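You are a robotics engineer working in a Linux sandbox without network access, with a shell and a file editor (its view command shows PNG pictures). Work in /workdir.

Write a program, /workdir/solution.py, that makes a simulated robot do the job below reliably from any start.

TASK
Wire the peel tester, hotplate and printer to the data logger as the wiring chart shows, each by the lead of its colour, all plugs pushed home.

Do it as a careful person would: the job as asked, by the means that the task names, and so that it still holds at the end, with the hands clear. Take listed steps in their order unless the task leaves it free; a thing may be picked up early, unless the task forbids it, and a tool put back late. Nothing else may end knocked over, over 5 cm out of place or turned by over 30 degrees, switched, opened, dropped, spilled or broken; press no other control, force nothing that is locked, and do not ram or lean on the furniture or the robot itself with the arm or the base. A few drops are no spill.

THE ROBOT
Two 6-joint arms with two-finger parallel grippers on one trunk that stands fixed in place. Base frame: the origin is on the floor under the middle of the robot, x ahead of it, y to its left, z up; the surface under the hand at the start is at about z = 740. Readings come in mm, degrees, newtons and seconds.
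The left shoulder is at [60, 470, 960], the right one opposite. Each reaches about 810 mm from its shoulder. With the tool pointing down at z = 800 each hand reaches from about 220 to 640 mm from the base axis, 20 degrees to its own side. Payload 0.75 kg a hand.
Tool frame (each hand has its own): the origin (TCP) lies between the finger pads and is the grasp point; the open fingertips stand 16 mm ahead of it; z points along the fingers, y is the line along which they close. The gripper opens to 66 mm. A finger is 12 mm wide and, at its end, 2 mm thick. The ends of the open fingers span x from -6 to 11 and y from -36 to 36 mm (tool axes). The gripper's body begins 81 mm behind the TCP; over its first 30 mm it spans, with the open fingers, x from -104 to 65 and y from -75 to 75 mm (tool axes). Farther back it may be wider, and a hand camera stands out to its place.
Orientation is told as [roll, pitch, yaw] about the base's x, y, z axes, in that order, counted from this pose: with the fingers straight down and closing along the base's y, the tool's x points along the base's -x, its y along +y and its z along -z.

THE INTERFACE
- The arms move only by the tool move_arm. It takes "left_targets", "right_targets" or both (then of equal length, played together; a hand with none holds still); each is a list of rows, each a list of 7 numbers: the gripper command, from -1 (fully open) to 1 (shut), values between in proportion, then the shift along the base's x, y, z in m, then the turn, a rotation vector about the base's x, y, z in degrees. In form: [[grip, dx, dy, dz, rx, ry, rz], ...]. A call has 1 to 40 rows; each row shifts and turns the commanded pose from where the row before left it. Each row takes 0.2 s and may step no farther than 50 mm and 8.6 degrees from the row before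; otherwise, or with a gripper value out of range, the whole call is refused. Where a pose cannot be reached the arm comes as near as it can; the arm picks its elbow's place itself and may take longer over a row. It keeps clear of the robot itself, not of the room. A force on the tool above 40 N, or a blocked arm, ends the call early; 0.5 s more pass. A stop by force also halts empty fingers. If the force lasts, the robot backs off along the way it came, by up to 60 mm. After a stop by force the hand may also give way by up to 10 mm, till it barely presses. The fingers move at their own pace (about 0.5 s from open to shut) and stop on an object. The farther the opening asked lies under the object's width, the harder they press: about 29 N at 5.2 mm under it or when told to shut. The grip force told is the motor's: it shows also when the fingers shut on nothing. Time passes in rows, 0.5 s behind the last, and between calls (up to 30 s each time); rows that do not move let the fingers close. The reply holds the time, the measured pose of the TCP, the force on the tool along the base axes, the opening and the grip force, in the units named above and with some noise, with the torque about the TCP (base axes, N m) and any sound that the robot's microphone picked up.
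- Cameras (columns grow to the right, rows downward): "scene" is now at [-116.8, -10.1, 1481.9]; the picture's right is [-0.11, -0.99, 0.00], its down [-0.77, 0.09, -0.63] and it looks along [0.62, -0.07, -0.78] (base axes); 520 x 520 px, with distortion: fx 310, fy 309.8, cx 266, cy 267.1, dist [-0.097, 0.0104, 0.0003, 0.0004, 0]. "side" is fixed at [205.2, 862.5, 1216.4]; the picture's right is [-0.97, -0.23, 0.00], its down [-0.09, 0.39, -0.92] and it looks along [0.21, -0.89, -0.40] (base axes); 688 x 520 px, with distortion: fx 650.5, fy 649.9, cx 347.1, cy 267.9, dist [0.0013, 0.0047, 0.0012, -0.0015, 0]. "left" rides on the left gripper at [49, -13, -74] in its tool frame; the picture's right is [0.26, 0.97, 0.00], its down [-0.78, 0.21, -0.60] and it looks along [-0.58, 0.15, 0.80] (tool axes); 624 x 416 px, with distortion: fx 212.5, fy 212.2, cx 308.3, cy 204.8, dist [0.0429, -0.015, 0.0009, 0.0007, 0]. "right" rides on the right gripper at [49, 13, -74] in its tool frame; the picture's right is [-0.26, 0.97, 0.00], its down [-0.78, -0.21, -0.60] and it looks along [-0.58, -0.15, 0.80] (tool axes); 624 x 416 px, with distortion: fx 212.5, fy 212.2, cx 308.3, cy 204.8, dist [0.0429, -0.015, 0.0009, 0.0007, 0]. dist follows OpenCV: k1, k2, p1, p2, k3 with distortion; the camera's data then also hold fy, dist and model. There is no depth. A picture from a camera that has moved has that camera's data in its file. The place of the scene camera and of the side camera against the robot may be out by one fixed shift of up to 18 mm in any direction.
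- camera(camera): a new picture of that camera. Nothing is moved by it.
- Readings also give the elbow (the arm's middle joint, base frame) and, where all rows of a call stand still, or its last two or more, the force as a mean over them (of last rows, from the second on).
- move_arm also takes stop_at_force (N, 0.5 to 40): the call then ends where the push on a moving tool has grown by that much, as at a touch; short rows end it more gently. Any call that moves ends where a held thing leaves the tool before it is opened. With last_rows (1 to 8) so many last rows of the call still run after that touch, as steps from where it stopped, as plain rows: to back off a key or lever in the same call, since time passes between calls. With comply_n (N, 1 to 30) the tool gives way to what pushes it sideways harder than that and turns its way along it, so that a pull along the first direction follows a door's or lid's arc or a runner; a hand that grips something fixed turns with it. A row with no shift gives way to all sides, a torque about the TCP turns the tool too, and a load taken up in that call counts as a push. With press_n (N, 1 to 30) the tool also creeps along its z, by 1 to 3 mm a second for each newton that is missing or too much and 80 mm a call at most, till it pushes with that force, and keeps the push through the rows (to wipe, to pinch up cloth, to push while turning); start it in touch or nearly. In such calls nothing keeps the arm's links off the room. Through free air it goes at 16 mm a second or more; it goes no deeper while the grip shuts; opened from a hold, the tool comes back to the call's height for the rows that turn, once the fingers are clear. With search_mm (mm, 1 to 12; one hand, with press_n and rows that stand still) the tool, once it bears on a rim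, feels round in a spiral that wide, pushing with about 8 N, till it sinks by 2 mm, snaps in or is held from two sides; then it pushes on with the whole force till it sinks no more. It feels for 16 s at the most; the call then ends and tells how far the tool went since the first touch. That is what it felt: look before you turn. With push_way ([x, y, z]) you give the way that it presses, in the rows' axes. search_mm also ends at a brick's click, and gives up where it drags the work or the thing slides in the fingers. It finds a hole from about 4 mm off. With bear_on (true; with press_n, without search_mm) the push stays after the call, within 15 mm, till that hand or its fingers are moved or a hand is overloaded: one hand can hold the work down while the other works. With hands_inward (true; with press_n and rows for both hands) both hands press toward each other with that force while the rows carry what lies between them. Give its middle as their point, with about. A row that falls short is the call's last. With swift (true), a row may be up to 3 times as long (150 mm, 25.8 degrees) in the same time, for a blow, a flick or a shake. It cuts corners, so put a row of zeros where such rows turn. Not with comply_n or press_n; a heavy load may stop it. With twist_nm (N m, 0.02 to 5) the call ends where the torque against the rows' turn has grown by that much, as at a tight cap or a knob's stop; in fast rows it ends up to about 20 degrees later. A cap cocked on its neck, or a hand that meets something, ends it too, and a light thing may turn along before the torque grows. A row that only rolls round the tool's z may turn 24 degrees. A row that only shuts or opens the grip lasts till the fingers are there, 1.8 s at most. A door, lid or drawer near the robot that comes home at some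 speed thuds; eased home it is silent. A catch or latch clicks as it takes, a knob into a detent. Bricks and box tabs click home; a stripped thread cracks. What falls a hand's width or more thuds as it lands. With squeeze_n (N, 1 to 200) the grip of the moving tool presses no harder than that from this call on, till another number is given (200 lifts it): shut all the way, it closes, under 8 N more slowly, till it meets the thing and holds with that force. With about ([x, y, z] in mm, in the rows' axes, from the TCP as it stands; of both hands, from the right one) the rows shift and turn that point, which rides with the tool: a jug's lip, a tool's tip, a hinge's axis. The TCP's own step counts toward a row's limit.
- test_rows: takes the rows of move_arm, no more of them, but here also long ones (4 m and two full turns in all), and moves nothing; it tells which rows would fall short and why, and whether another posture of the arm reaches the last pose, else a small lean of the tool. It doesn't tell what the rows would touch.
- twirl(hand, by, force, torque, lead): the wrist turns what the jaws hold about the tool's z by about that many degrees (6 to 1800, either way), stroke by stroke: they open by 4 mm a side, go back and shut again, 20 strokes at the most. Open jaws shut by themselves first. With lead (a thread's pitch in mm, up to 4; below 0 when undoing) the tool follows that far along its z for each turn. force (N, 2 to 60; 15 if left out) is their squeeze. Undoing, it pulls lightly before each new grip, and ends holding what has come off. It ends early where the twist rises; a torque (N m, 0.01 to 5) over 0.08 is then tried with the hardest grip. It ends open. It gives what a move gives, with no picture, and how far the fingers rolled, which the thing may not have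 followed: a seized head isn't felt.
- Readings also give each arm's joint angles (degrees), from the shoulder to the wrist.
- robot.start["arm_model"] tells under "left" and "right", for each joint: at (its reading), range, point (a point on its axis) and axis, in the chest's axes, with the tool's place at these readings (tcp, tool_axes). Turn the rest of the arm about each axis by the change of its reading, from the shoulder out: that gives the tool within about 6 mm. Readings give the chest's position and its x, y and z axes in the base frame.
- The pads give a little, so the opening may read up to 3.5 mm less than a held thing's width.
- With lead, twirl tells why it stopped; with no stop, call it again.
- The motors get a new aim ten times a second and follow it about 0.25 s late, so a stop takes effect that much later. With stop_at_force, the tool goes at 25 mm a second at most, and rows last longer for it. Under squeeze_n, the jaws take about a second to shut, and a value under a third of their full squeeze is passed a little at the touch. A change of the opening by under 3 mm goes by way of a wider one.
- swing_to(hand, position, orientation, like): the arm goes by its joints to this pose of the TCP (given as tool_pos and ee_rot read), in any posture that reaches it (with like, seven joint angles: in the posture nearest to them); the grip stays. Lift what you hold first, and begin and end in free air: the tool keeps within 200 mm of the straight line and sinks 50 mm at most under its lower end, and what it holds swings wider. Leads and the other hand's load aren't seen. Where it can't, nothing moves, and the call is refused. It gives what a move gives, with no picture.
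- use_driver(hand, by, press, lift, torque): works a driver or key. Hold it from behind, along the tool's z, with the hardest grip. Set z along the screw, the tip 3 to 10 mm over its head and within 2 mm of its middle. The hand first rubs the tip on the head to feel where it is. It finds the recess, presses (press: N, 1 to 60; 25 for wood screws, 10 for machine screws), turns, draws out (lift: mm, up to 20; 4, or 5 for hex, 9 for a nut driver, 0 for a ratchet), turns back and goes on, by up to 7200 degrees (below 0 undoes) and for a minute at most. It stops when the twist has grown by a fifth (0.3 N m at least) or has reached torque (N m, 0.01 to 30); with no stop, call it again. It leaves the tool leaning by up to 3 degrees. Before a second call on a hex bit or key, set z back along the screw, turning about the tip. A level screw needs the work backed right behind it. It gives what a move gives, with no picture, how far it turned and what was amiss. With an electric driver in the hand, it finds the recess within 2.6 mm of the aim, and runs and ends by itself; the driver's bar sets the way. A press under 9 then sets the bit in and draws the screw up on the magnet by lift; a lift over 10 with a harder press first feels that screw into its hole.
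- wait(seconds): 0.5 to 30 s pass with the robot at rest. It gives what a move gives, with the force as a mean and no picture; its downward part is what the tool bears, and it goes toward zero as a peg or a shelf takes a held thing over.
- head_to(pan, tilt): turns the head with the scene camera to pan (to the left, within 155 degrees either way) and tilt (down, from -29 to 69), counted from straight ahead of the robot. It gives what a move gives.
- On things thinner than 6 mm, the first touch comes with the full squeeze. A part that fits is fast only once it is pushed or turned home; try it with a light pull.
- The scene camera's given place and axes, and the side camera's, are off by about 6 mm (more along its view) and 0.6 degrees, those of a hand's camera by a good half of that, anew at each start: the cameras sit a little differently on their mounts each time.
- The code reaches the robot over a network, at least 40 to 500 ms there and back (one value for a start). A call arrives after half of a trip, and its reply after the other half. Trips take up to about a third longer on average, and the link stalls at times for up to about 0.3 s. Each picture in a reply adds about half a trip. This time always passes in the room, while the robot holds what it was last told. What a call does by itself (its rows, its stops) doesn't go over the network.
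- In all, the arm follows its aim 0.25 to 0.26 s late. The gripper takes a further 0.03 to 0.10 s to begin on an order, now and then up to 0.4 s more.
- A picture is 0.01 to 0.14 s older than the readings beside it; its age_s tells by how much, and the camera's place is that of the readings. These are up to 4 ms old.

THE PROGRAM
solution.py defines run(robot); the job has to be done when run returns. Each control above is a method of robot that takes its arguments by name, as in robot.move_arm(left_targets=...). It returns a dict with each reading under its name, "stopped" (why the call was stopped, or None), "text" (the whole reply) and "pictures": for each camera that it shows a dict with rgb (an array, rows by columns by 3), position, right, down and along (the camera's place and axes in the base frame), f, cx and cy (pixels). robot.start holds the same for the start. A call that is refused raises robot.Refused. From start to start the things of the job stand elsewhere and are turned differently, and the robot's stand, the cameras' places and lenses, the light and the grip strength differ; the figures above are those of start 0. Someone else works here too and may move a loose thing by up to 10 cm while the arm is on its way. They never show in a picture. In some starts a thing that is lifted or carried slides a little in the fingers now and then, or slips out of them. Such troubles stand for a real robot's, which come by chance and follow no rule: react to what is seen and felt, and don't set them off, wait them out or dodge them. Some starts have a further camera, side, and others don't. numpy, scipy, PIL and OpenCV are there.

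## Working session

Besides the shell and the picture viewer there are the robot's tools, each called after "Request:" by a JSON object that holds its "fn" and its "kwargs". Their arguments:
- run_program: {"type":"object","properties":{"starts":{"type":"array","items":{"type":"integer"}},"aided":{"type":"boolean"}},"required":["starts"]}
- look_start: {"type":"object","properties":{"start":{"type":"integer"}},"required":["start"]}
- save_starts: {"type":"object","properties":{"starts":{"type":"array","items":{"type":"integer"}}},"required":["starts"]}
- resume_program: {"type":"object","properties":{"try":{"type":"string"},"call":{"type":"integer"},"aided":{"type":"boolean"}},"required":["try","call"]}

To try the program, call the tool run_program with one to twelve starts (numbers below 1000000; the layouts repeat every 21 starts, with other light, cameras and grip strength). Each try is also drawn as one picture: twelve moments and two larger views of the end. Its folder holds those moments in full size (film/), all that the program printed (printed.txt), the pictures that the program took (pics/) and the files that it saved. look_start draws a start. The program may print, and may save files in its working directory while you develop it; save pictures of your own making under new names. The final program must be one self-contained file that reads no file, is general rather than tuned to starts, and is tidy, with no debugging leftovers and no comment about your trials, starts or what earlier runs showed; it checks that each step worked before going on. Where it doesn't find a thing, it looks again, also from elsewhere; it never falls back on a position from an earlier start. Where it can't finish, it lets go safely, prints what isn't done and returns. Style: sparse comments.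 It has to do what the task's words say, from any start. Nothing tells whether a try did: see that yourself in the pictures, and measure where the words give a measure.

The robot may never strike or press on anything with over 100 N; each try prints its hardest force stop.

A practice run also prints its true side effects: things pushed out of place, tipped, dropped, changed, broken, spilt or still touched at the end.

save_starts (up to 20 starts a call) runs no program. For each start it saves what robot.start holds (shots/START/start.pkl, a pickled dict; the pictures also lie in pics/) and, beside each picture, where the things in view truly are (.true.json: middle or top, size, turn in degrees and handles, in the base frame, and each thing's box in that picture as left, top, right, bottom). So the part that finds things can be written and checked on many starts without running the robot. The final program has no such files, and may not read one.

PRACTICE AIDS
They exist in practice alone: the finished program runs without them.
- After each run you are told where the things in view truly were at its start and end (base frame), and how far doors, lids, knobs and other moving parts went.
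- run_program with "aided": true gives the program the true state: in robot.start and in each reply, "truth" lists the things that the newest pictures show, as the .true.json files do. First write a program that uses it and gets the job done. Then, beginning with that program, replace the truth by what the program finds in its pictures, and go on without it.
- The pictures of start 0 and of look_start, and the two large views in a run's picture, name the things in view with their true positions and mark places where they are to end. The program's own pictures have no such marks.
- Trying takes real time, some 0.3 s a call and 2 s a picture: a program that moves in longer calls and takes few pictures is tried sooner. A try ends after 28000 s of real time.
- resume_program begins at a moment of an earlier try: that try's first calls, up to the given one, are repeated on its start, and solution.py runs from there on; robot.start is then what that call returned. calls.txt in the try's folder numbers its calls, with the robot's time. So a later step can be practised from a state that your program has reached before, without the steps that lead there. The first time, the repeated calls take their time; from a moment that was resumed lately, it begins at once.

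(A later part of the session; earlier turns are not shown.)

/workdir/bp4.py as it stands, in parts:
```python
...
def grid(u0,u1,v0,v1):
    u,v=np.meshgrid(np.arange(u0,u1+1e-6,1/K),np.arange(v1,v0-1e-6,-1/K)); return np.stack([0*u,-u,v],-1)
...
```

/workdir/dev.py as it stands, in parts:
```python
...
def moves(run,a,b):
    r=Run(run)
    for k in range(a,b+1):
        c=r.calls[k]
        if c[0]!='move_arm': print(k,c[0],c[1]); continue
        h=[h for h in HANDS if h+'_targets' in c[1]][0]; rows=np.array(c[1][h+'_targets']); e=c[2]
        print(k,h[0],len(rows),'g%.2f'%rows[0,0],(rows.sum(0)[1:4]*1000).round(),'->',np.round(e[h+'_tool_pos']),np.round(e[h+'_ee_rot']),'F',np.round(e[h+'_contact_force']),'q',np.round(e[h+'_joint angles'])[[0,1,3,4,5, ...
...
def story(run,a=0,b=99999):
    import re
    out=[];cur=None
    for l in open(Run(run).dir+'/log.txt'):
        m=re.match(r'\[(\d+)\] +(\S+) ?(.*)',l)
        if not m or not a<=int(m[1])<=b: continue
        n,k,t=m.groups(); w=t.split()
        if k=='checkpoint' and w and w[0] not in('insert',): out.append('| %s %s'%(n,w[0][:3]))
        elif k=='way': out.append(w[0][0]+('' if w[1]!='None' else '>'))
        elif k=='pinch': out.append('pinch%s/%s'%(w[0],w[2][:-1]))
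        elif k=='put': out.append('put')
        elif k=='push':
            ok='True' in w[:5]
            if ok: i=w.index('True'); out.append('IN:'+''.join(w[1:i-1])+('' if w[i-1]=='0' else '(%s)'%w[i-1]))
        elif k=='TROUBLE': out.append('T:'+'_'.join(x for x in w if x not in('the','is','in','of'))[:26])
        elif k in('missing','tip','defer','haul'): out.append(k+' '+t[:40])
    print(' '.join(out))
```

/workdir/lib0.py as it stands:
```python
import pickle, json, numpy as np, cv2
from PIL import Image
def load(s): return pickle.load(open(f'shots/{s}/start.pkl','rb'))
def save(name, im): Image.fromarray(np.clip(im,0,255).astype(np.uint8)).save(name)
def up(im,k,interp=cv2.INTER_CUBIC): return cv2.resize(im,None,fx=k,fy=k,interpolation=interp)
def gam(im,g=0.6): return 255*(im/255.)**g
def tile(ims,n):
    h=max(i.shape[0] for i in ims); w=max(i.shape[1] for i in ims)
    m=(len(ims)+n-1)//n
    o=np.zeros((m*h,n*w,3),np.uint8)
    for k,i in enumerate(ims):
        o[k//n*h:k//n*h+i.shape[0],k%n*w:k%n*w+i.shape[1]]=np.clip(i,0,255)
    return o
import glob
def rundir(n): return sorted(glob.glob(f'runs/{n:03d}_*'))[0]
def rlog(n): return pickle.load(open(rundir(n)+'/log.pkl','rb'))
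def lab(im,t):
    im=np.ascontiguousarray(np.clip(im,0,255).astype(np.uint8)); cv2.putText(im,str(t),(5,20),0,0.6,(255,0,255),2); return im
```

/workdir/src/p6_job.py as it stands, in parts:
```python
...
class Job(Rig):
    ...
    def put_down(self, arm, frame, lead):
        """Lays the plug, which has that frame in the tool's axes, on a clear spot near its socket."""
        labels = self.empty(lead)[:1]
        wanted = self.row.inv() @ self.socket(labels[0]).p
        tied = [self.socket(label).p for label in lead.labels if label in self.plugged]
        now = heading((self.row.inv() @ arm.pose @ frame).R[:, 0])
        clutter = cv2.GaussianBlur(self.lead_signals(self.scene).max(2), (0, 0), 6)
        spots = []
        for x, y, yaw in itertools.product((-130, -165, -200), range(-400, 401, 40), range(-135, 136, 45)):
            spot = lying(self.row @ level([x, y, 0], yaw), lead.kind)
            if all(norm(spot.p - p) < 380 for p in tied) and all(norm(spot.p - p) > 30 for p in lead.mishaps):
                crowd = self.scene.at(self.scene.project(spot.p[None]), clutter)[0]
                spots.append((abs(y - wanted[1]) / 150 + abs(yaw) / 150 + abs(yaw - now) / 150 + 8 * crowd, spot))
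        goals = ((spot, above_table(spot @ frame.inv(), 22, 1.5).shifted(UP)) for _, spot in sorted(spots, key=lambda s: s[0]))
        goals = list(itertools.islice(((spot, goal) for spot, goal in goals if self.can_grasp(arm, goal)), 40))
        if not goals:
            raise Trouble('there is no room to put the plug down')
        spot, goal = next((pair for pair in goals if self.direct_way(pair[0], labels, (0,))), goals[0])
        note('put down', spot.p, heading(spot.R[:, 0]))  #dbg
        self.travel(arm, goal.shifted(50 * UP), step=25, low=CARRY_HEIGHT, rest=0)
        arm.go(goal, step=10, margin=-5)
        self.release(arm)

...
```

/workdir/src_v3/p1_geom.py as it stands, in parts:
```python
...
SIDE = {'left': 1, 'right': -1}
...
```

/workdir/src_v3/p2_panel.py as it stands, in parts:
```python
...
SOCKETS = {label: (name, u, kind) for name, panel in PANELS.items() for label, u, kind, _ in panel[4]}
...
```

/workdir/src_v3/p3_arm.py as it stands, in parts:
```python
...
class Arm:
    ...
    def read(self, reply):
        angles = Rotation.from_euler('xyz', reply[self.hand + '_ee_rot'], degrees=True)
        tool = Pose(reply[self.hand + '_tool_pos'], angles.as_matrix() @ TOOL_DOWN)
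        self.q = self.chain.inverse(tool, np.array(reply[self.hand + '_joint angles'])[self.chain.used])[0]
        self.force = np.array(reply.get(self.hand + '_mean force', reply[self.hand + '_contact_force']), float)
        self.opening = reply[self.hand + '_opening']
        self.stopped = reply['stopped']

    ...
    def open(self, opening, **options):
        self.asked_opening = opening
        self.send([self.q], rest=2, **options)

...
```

View /workdir/v/a.png

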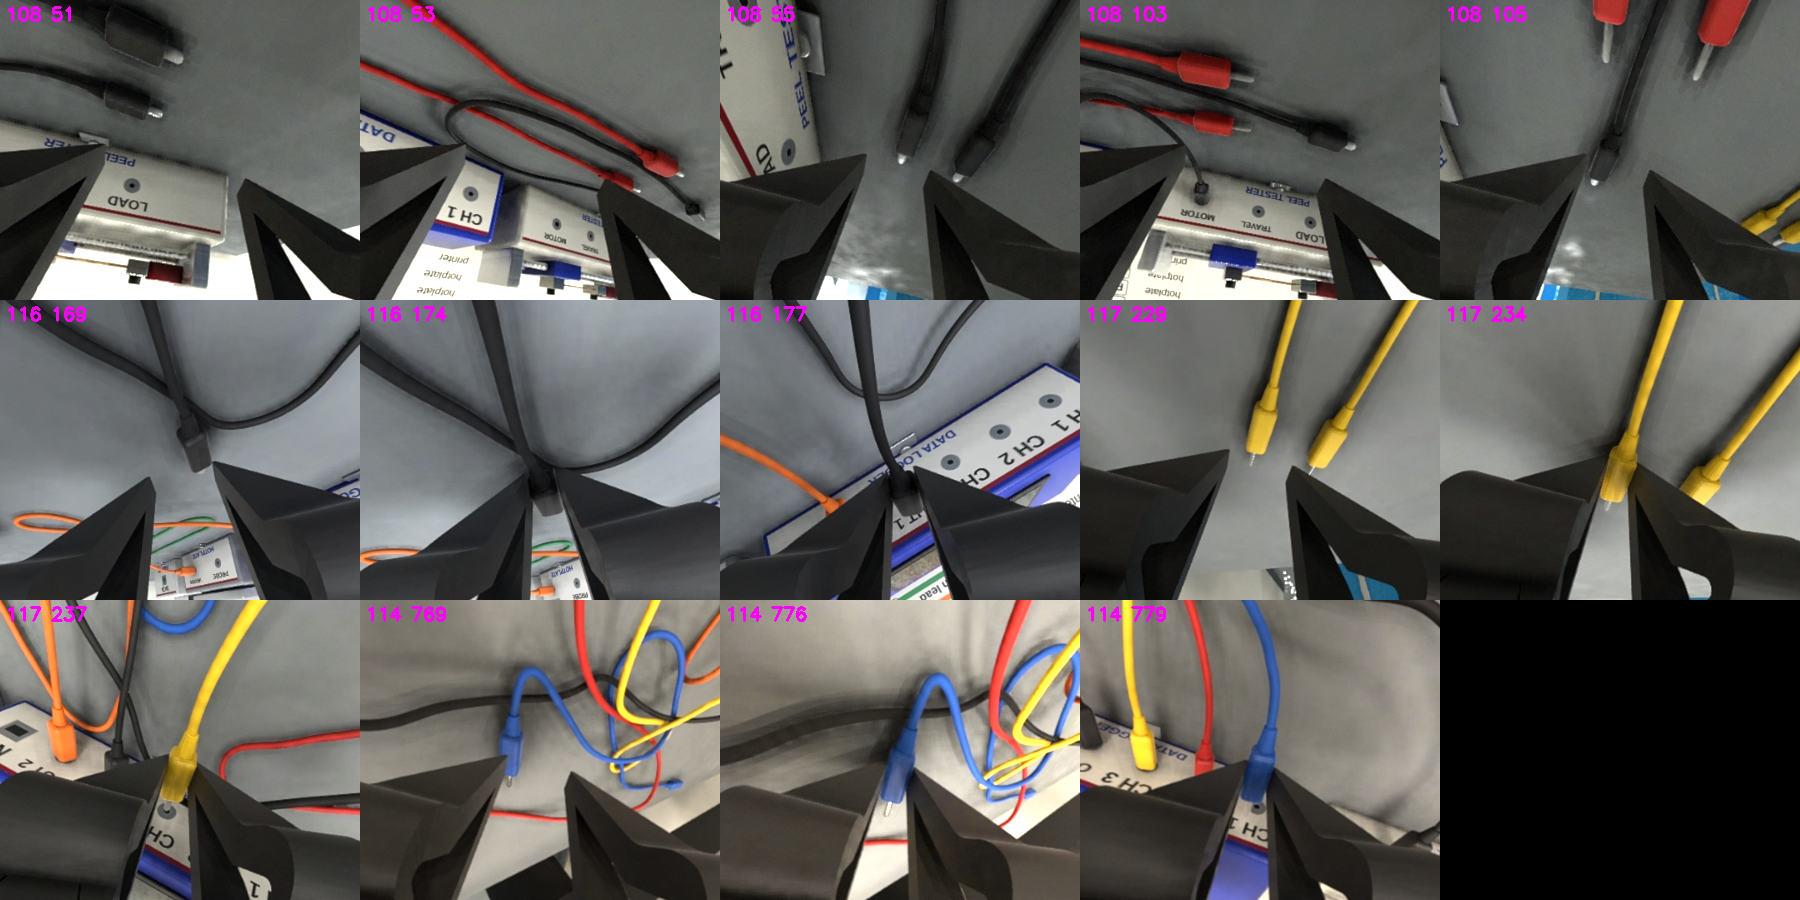

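```bash
cd /workdir && python3 - <<'EOF'
exec(open('/workdir/dev.py').read())
moves('019_start117',243,256)
import re
D=[]
for f in glob.glob('runs/019*/log.txt'):
    L=open(f).read().splitlines(); miss=None
    for i,l in enumerate(L):
        w=re.sub(r'[\[\]]',' ',l).split()
        if len(w)>1 and w[1]=='down': miss=float(w[4])
        if len(w)>1 and w[1]=='hold':
            nxt=[x for x in L[i+1:i+60] if 'push' in x or 'put down' in x or 'checkpoint' in x and 'insert' not in x]
            res=[]
            for x in nxt:
                if 'push' not in x: break
                res.append('T' if 'True' in x else 'f')
            if res: D.append((float(w[5]),float(w[3]),miss,''.join(res),f[14:17],w[0]))
D.sort()
print([d for d in D if d[3]!='T'])
print(np.percentile([d[0] for d in D],[0,10,50,90,100]),np.percentile([d[2] for d in D],[0,5,10,50,90,100]),len(D))
EOF
for s in "110 304 354" "113 205 291" "115 588 638" "117 142 193" "117 443 581"; do set -- $s; ./lg 019_start$1 | awk -F'[][]' -v a=$2 -v b=$3 '($2>=a && $2<=b)' | grep "push\|slip" | cut -c1-120; done; ./lg 019_start117 | awk -F'[][]' '($2>=236 && $2<=275)' | grep "shove\|push"
```

```text
243 l 3 g1.00 [ 2.  0. -0.] -> [504.  27. 787.] [-21. -15.   2.] F [-4.  4.  1.] q [44. 52. 65.  7. 38. 38.] 10.9  
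244 l 3 g1.00 [ 2. -1. -0.] -> [505.  26. 786.] [-21. -15.   2.] F [-6.  4.  2.] q [44. 52. 64.  7. 39. 38.] 10.9  
245 l 3 g1.00 [ 1. -1. -0.] -> [506.  26. 787.] [-21. -15.   2.] F [-6.  5.  2.] q [44. 52. 63.  7. 39. 38.] 10.9  
246 l 3 g1.00 [6. 1. 2.] -> [509.  26. 787.] [-21. -15.   3.] F [-3.  3.  0.] q [43. 53. 63.  7. 39. 39.] 10.9  
247 l 3 g1.00 [ 3.  0. -0.] -> [511.  25. 787.] [-21. -15.   3.] F [-8.  7.  2.] q [43. 53. 62.  7. 40. 39.] 10.9  
248 l 3 g1.00 [ 2.  0. -0.] -> [512.  25. 787.] [-21. -15.   3.] F [-11.   9.   4.] q [43. 53. 62.  7. 40. 39.] 10.9  
249 l 3 g1.00 [6. 2. 2.] -> [513.  25. 787.] [-21. -15.   3.] F [-8.  6.  3.] q [43. 53. 61.  7. 40. 39.] 10.9  
250 l 3 g1.00 [5. 2. 2.] -> [514.  25. 787.] [-21. -15.   3.] F [-12.   8.   3.] q [43. 54. 61.  7. 41. 39.] 11.0  
251 l 3 g1.00 [5. 2. 2.] -> [514.  25. 787.] [-21. -15.   3.] F [-15.  10.   2.] q [43. 54. 60.  7. 41. 39.] 11.0  
252 l 3 g1.00 [5. 2. 2.] -> [515.  24. 786.] [-21. -15.   2.] F [-15.   7.   5.] q [43. 54. 60.  7. 41. 39.] 11.4  
253 l 3 g1.00 [5. 2. 2.] -> [515.  24. 787.] [-21. -15.   2.] F [-23.  13.   2.] q [43. 54. 60.  7. 41. 39.] 11.4  
254 l 3 g1.00 [4. 2. 2.] -> [516.  24. 786.] [-21. -15.   2.] F [-26.  16.   4.] q [43. 54. 59.  6. 42. 39.] 11.4  
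255 l 3 g1.00 [-34. -18. -11.] -> [515.  24. 786.] [-21. -15.   2.] F [-1.  1.  4.] q [43. 54. 60.  7. 42. 39.] 11.3  
256 l 4 g1.00 [-23.  -1.   5.] -> [493.  27. 782.] [-20. -15.   2.] F [ 6. -5. -2.] q [45. 51. 66.  6. 38. 41.] 11.1  
[(10.07, -0.8, 1.48, 'ffT', '110', '315'), (11.4, -0.91, -0.54, 'ffT', '116', '756'), (11.68, -2.39, -0.51, 'ffffffT', '117', '454'), (12.37, -0.51, 0.2, 'ffT', '117', '308'), (12.43, -3.08, -0.65, 'ffT', '117', '544'), (12.52, -0.32, -0.54, 'ffT', '108', '466'), (12.61, -1.17, 0.69, 'ffT', '117', '703'), (12.74, -1.31, 0.13, 'ffT', '114', '422'), (12.89, -0.17, 0.75, 'fff', '114', '776'), (13.02, -1.94, -0.1, 'fT', '108', '229'), (13.17, -0.15, 0.12, 'ffT', '116', '687'), (13.42, -0.29, -0.05, 'ff', '117', '234'), (13.92, -0.35, 0.14, 'fT', '108', '536'), (13.99, -0.83, -1.28, 'fffffT', '113', '218'), (14.51, 1.08, -2.31, 'ffT', '115', '601'), (14.6, -2.68, -0.65, 'ffT', '117', '154'), (14.82, 0.05, -0.29, 'ffT', '114', '603'), (17.68, -1.4, -1.02, 'fffffffff', '116', '174')]
[ 9.36 11.65 13.08 14.84 19.6 ] [-5.49 -1.68 -1.26 -0.34  0.72  1.48] 98
[318] slip? [0.25 0.23] [ 0.13 0.05 -0.21] 0.89
[327] push right NET 0 False [-2.3 -0.25 -1.02] [-0.86 1.94 -0.34] 0 64.99 15.00
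[336] push right NET 1 False [-1.67 0.8 -1.76] [-1.02 2.22 -1.38] 0 65.41 15.00
[352] push right NET 2 True [-2.63 -1.16 0.5 ] [9.78 1.62 0.61] 0 61.95 15.00
[221] slip? [0.27 0.41] [-0.04 0.27 0.26] 0.92
[230] push right NET 0 False [-2.01 -1.53 0.68] [-2.61 0.33 -2.93] 0 60.51 15.00
[240] push right NET 1 False [-2.96 -2.54 -3.08] [-1.45 0.25 -5.46] 0 59.57 15.00
[249] push right NET 2 False [-1.42 -2.64 0.68] [-1.4 -0.96 -3.24] 0 59.74 15.00
[252] slip? [0.41 0.2 ] [-0.33 0.43 -0.05] 0.90
[262] push right NET 3 False [-2.88 -3.71 -1.06] [-1.7 -1.27 -7.19] 0 59.91 15.00
[271] push right NET 4 False [-1.32 -1.99 -1.36] [-1.72 -1.73 -6.92] 0 60.52 15.00
[289] push right NET 5 True [-1.07 -1.24 1.69] [11.98 0.61 1.1 ] 0 54.54 15.00
[604] slip? [0.83 0.8 ] [ 0.22 0.26 -0.64] 0.61
[613] push left TRAVEL 0 False [-2.7 1.14 -1.72] [-2.71 -0.04 -3.41] 0 103.04 11.10
[622] push left TRAVEL 1 False [-2.81 0.65 -2.02] [-2.76 0.08 -3.66] 0 103.40 11.10
[636] push left TRAVEL 2 True [-2.4 1.42 -0.05] [11.19 -0.11 1.03] 0 100.27 11.10
[157] slip? [-0.14 0.52] [ 1.08 -0.71 -0.14] 0.85
[167] push right OUT 2 0 False [-1.7 -0.45 -1.61] [0.83 2.17 0.12] 21 74.59 12.20
[177] push right OUT 2 1 False [-1.68 -1.54 -1.31] [ 0.03 1.89 -3.58] 21 76.93 12.10
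[191] push right OUT 2 2 True [-1.11 -1.48 0.93] [ 9.41 0.23 -0.05] 21 74.76 12.20
[457] slip? [0.52 0.37] [ 0.22 0.09 -0.59] 0.90
[466] push right DATA 0 False [-2.29 -1. -0.54] [-2.37 0.09 -2.4 ] 0 103.79 15.10
[475] push right DATA 1 False [-2.3 -1.88 -1.31] [-2.34 -1.11 -4.3 ] 0 103.75 15.00
[484] push right DATA 2 False [-2.25 -1.44 0.51] [-2.41 -0.14 -3.43] 0 103.52 15.00
[487] slip? [0.54 0.41] [ 0.07 0.27 -0.29] 0.89
[496] push right DATA 3 False [-2.31 -2.15 -0.53] [-2.41 -1.76 -2.74] 0 104.26 15.00
[505] push right DATA 4 False [-2.22 -1.45 -2.62] [-2.08 -0.71 -4.86] 0 103.23 15.00
[514] push right DATA 5 False [-2.27 -1.18 0.8 ] [-0.27 0.58 -0.08] 0 103.25 15.00
[517] slip? [1.04 0.24] [ 0.05 0.34 -1.91] 0.85
[530] push right DATA 6 True [-1.66 1.18 -0.03] [10.98 0.68 0.05] 0 100.93 15.00
[547] slip? [0.46 0.81] [0.26 0.2 0.35] 0.92
[556] push right NET 0 False [-3.77 -0.23 -1.18] [-3.69 2.44 -2.33] 0 68.93 15.20
[565] push right NET 1 False [-3.54 -0.46 -2.47] [-4.51 2.27 -2.77] 0 69.66 15.20
[579] push right NET 2 True [-2.24 0. 1.23] [9.23 1. 1.97] 0 66.19 15.20
[254] shove 12 False 14.13 28.00 [-25.8 16.2 3.9]
[255] push left CH 3 0 False [-2.03 2.05 -1.84] [11.71 -0.98 -1.9 ] -21 59.68 11.30
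[273] shove 13 False 15.13 32.00 [-24.5 13.1 4.4]
[274] push left CH 3 1 False [-3.4 1.85 -3.26] [11.54 -0.97 -1.85] -21 60.89 11.00
```

```bash
cd /workdir && cat >> dev.py <<'EOF'
def pushes(pat):
    import re
    out=[]
    for f in sorted(glob.glob('runs/%s*/log.txt'%pat)):
        for l in open(f):
            m=re.search(r'push (\w+) ([A-Z]+(?: \d)?) (\d) (True|False) \[(.*?)\] \[(.*?)\] (\S+) (\S+)',l)
            if m: out.append((m[1],m[2],int(m[3]),m[4]=='True',np.array(m[5].split(),float),np.array(m[6].split(),float),float(m[7]),float(m[8]),f[5:17]))
    return out
EOF
python3 - <<'EOF'
exec(open('/workdir/dev.py').read())
import matplotlib; matplotlib.use('Agg'); import matplotlib.pyplot as plt
P=pushes('019'); fig,ax=plt.subplots(2,3,figsize=(13,8))
for j,k in enumerate(('jack','barrel','net')):
  for p in P:
    if SOCKETS[p[1]][2]!=k: continue
    s=SIDE[p[0]]
    ax[0,j].plot(p[4][1]*s,p[4][2],'go' if p[3] else 'rx',ms=8 if p[2]==0 else 4)
    if p[3]: ax[1,j].plot(p[5][1]*s,p[5][2],'go' if s>0 else 'bo')
  for i in (0,1): ax[i,j].set_xlim(-4,4); ax[i,j].set_ylim(-4,4); ax[i,j].grid(); ax[i,j].set_title(k+(' start',' home')[i])
  print(k,'contact x',np.round(sorted(p[5][0] for p in P if SOCKETS[p[1]][2]==k and not p[3]),1),'home x',np.percentile([p[5][0] for p in P if SOCKETS[p[1]][2]==k and p[3]],[0,10,50,90,100]))
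plt.tight_layout(); plt.savefig('v/a.png',dpi=70)
EOF
```

```text
Traceback (most recent call last):
  File "<stdin>", line 2, in <module>
ModuleNotFoundError: No module named 'matplotlib'
```

View /workdir/v/a.png

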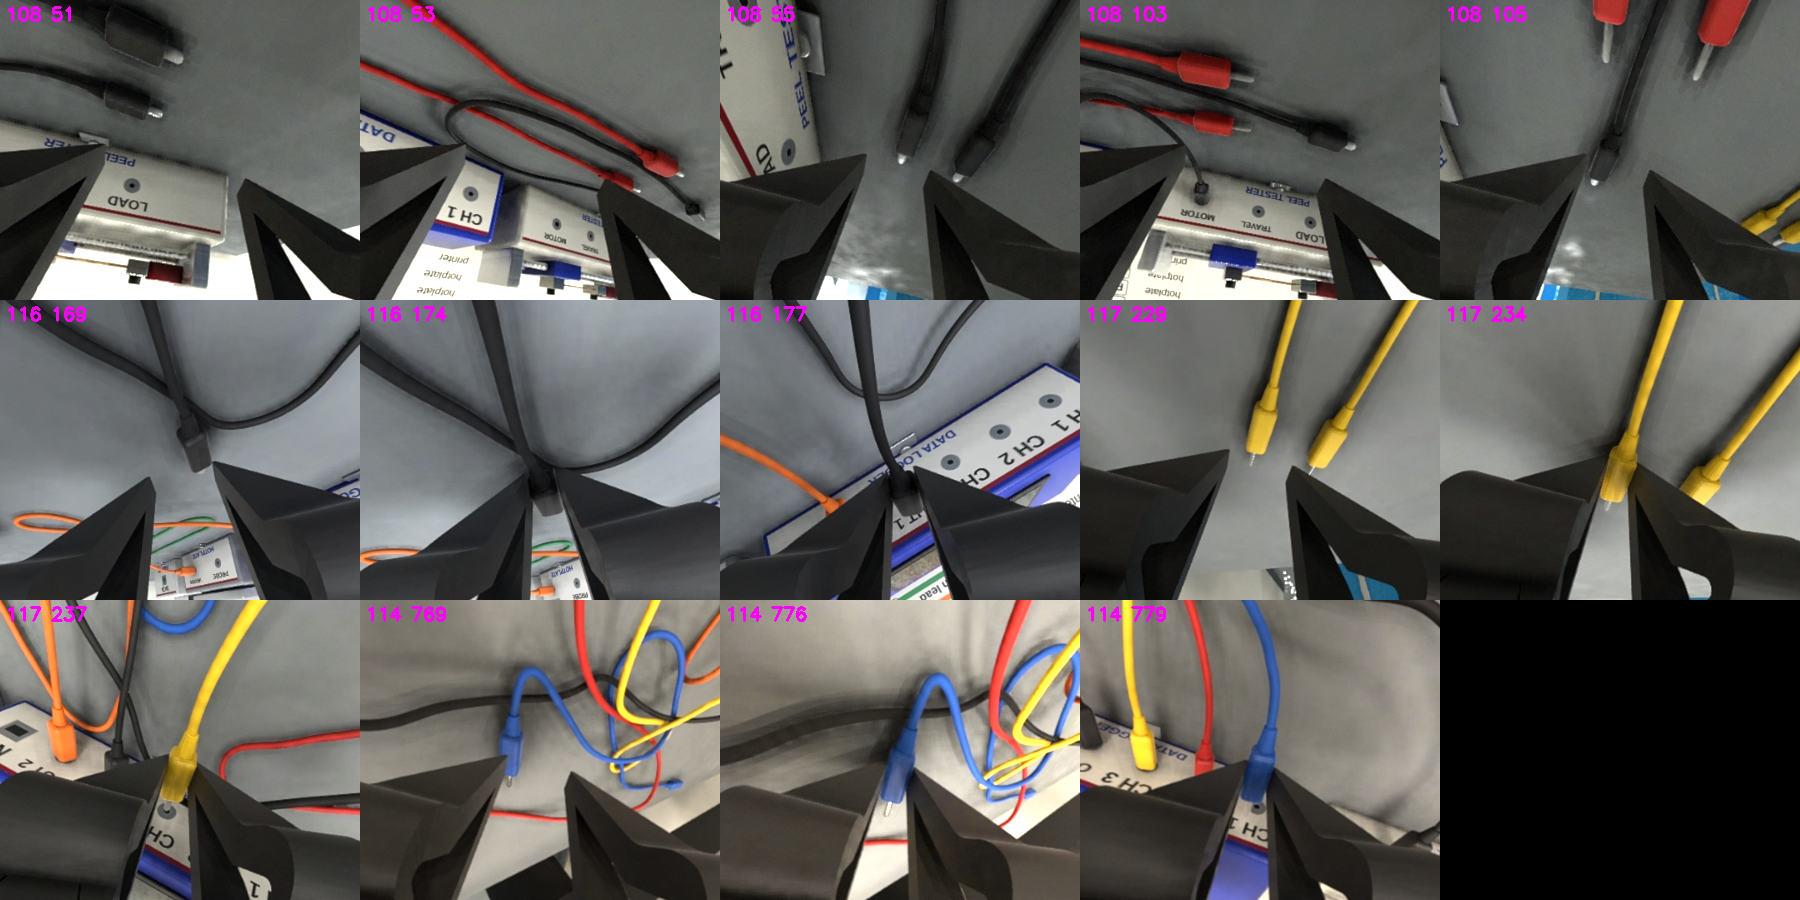

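```bash
cd /workdir && cat > ps1.py <<'EOF'
exec(open('/workdir/dev.py').read())
P=pushes(sys.argv[1])
for k in ('jack','barrel','net'):
    Q=[p for p in P if SOCKETS[p[1]][2]==k]; pc=lambda a:np.percentile(a,[10,50,90]).round(1) if len(a) else None
    for ok in (True,False):
        R=[p for p in Q if p[3]==ok and p[2]==0]
        print(k,ok,len(R),'start y',pc([p[4][1]*SIDE[p[0]] for p in R]),'z',pc([p[4][2] for p in R]),'end x',pc([p[5][0] for p in R]),'y',pc([p[5][1]*SIDE[p[0]] for p in R]),'z',pc([p[5][2] for p in R]))
print(np.bincount([p[2] for p in P if p[3]]),np.bincount([p[2] for p in P]))
EOF
python3 ps1.py 019; grep -h "shove" runs/019*/log.txt | grep True | sed 's/[][]/ /g' | awk '{print int(-$7)}' | sort -n | uniq -c | awk '{printf "%s:%s ",$2,$1}'
```

```text
jack True 36 start y [0.1 0.7 1.4] z [-0.7 -0.1  0.5] end x [12.5 13.3 14. ] y [-0.5  0.   0.5] z [-1.4 -0.5  0.3]
jack False 12 start y [-0.2  0.4  1.1] z [-1.7 -0.3  0.1] end x [-2.7 -0.7  5. ] y [-2.1 -0.8  0.1] z [-3.3 -1.3 -0.3]
barrel True 32 start y [0.2 0.9 1.4] z [-0.9 -0.3  0.1] end x [ 9.  10.1 11.1] y [-1.1 -0.3  0.3] z [-1.6 -0.8 -0.1]
barrel False 2 start y [0.3 0.3 0.4] z [-1.5 -1.2 -0.9] end x [0.9 1.3 1.6] y [-2.  -1.3 -0.7] z [-1.8 -1.  -0.1]
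net True 12 start y [0.3 0.5 1.5] z [-1.2 -0.5 -0.1] end x [10.8 12.  12.9] y [-0.7 -0.5  0. ] z [-0.6 -0.   0.4]
net False 4 start y [0.2 0.6 1.4] z [-1.1 -0.8  0.3] end x [-3.4 -2.5 -1.3] y [-2.3 -1.1 -0.2] z [-2.8 -2.4 -0.9]
[80  2 11  0  0  1  1] [98 18 15  3  3  3  2  1  1]
14:1 15:4 16:10 17:17 18:16 19:19 20:9 21:9 22:6 23:1 24:1 28:1 29:1 
```

```bash
cd /workdir && ls && wc -l src/*.py && cat build.py && cat src/dev_rec.py && cat e7.py && cat ed.py
```

```text
base.py
bd1.py
bd2.py
body.pkl
bp.py
bp2.py
bp3.py
bp4.py
bp5.py
build.py
bx.py
cal1.py
calib0.pkl
calib21.pkl
cam.py
ch1.py
ch2.py
db1.py
db2.py
dev.py
devp.py
e1.py
e10.py
e2.py
e3.py
e4.py
e5.py
e6.py
e7.py
e8.py
e9.py
ed.py
edit1.py
edit2.py
edit3.py
edit4.py
ex1.py
ex2.py
ex3.py
exl.py
fg1.py
fg2.py
fr1.py
fr2.py
fr3.py
fr4.py
init.pkl
kin.py
lg
lib0.py
panels0.pkl
panels1.pkl
pics
plugviews.pkl
ps1.py
runs
shots
sl1.py
socks.pkl
solution.py
src
src_v1
src_v2
src_v3
st1.py
start0
t1.py
t10.py
t2.py
t3.py
t4.py
t5.py
t6.py
t7.py
t8.py
t9.py
tr1.py
tr2.py
v
   56 src/dev_rec.py
  170 src/p1_geom.py
  191 src/p2_panel.py
  266 src/p3_arm.py
  241 src/p4_plug.py
   55 src/p4z_chart.py
  159 src/p5_rig.py
  501 src/p6_job.py
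 1639 total
import sys,glob,re
parts=[open(f).read() for f in sorted(glob.glob('src/p*.py'))]
if sys.argv[1]=='final':
    txt=''.join(parts)
    txt=''.join(l for l in txt.splitlines(True) if not l.rstrip().endswith('#dbg'))
else:
    txt=''.join(parts)+open('src/dev_rec.py').read()+'\n'+open(sys.argv[1]).read()
    if len(sys.argv)>2: txt+="\nRESUME=(%r,%d)\n"%(sys.argv[2],int(sys.argv[3]))
    else: txt+="\nRESUME=None\n"
    txt+="def run(robot): harness(robot, main, RESUME)\n"
compile(txt,'solution.py','exec')
open('solution.py','w').write(txt)
print(len(txt.splitlines()),'lines')

# ---- development harness
import pickle, sys, types, time, io, traceback
np.set_printoptions(precision=2, suppress=True, linewidth=220)
_log = []
_rec = None
def note(*a):
    _log.append('[%s] ' % (_rec.n if _rec else '') + ' '.join(('%.2f' % x if isinstance(x, float) else str(x)) for x in a).replace('  ', ' '))
    if _rec is None: print(_log[-1])
def _register():
    m = types.ModuleType('sol'); sys.modules['sol'] = m
    for k, v in list(globals().items()):
        if isinstance(v, type) and v.__module__ in (globals().get('__name__'), 'builtins', 'sol') and k[0].isupper():
            try: v.__module__ = 'sol'; setattr(m, k, v)
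            except TypeError: pass
class _P(pickle.Pickler):
    def persistent_id(s, o):
        if isinstance(o, Recorder): return 'robot'
        if isinstance(o, Panel): return 'panel:' + o.name
def _loads(path, robot):
    _register()
    class U(pickle.Unpickler):
        def persistent_load(s, i): return robot if i == 'robot' else Panel(i[6:])
    return U(open(path, 'rb')).load()
def checkpoint(state, tag=''):
    if _rec is None: return
    _register(); note('checkpoint', tag)
    with open('ck_%d.pkl' % _rec.n, 'wb') as f: _P(f).dump(state)
    _rec.dump()
class Recorder:
    def __init__(s, robot, n=0):
        global _rec
        _rec = s
        s._r = robot; s.calls = {}; s.start = robot.start; s.Refused = robot.Refused; s.n = n; s.truth = robot.start.get('truth'); s.t0 = time.time()
    def __getattr__(s, name):
        if name.startswith('_'): raise AttributeError(name)
        def call(**kw):
            s.n += 1; t = time.time()
            r = getattr(s._r, name)(**kw)
            e = {k: v for k, v in r.items() if k != 'pictures'}
            e['pictures'] = {c: {k: v for k, v in p.items() if k != 'rgb'} for c, p in (r.get('pictures') or {}).items()}
            if r.get('truth') is not None: s.truth = r['truth']
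            s.calls[s.n] = (name, kw, e, time.time() - t)
            return r
        return call
    def dump(s):
        pickle.dump(s.calls, open('calls.pkl', 'wb')); open('log.txt', 'w').write('\n'.join(_log) + '\n')
def harness(robot, main, resume=None):
    r = Recorder(robot, resume[1] if resume else 0)
    try:
        if resume: main(r, _loads('/workdir/runs/%s/ck_%d.pkl' % resume, r))
        else: main(r)
    except Exception:
        note(traceback.format_exc()); print(traceback.format_exc()[-700:])
    finally:
        note('wall', time.time() - r.t0, 'in calls', sum(c[3] for c in r.calls.values())); r.dump()
def main(robot, job=None):
    if job is None:
        job = Job(robot)
        job.find_instruments()
        job.leads = [Lead(*lead) for lead in job.read_wiring()]
        note([(l.colour, l.labels) for l in job.leads])
        for n, f in job.frames.items(): note(n, f.p, heading(f.R[:, 0]))
    job.wire_all(job.leads)
    job.overview()
    print('missing', [l for l in SOCKETS if l not in job.plugged])
def sub(f,a,b,n=1):
    f='src/'+[x for x in __import__('os').listdir('src') if x.startswith(f)][0]
    s=open(f).read(); assert s.count(a)>=1,(f,a); open(f,'w').write(s.replace(a,b) if n==0 else s.replace(a,b,n))
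def between(f,a,b,new):
    f='src/'+[x for x in __import__('os').listdir('src') if x.startswith(f)][0]
    s=open(f).read(); i=s.index(a); j=s.index(b,i+1) if b else len(s); open(f,'w').write(s[:i]+new+s[j:])
```

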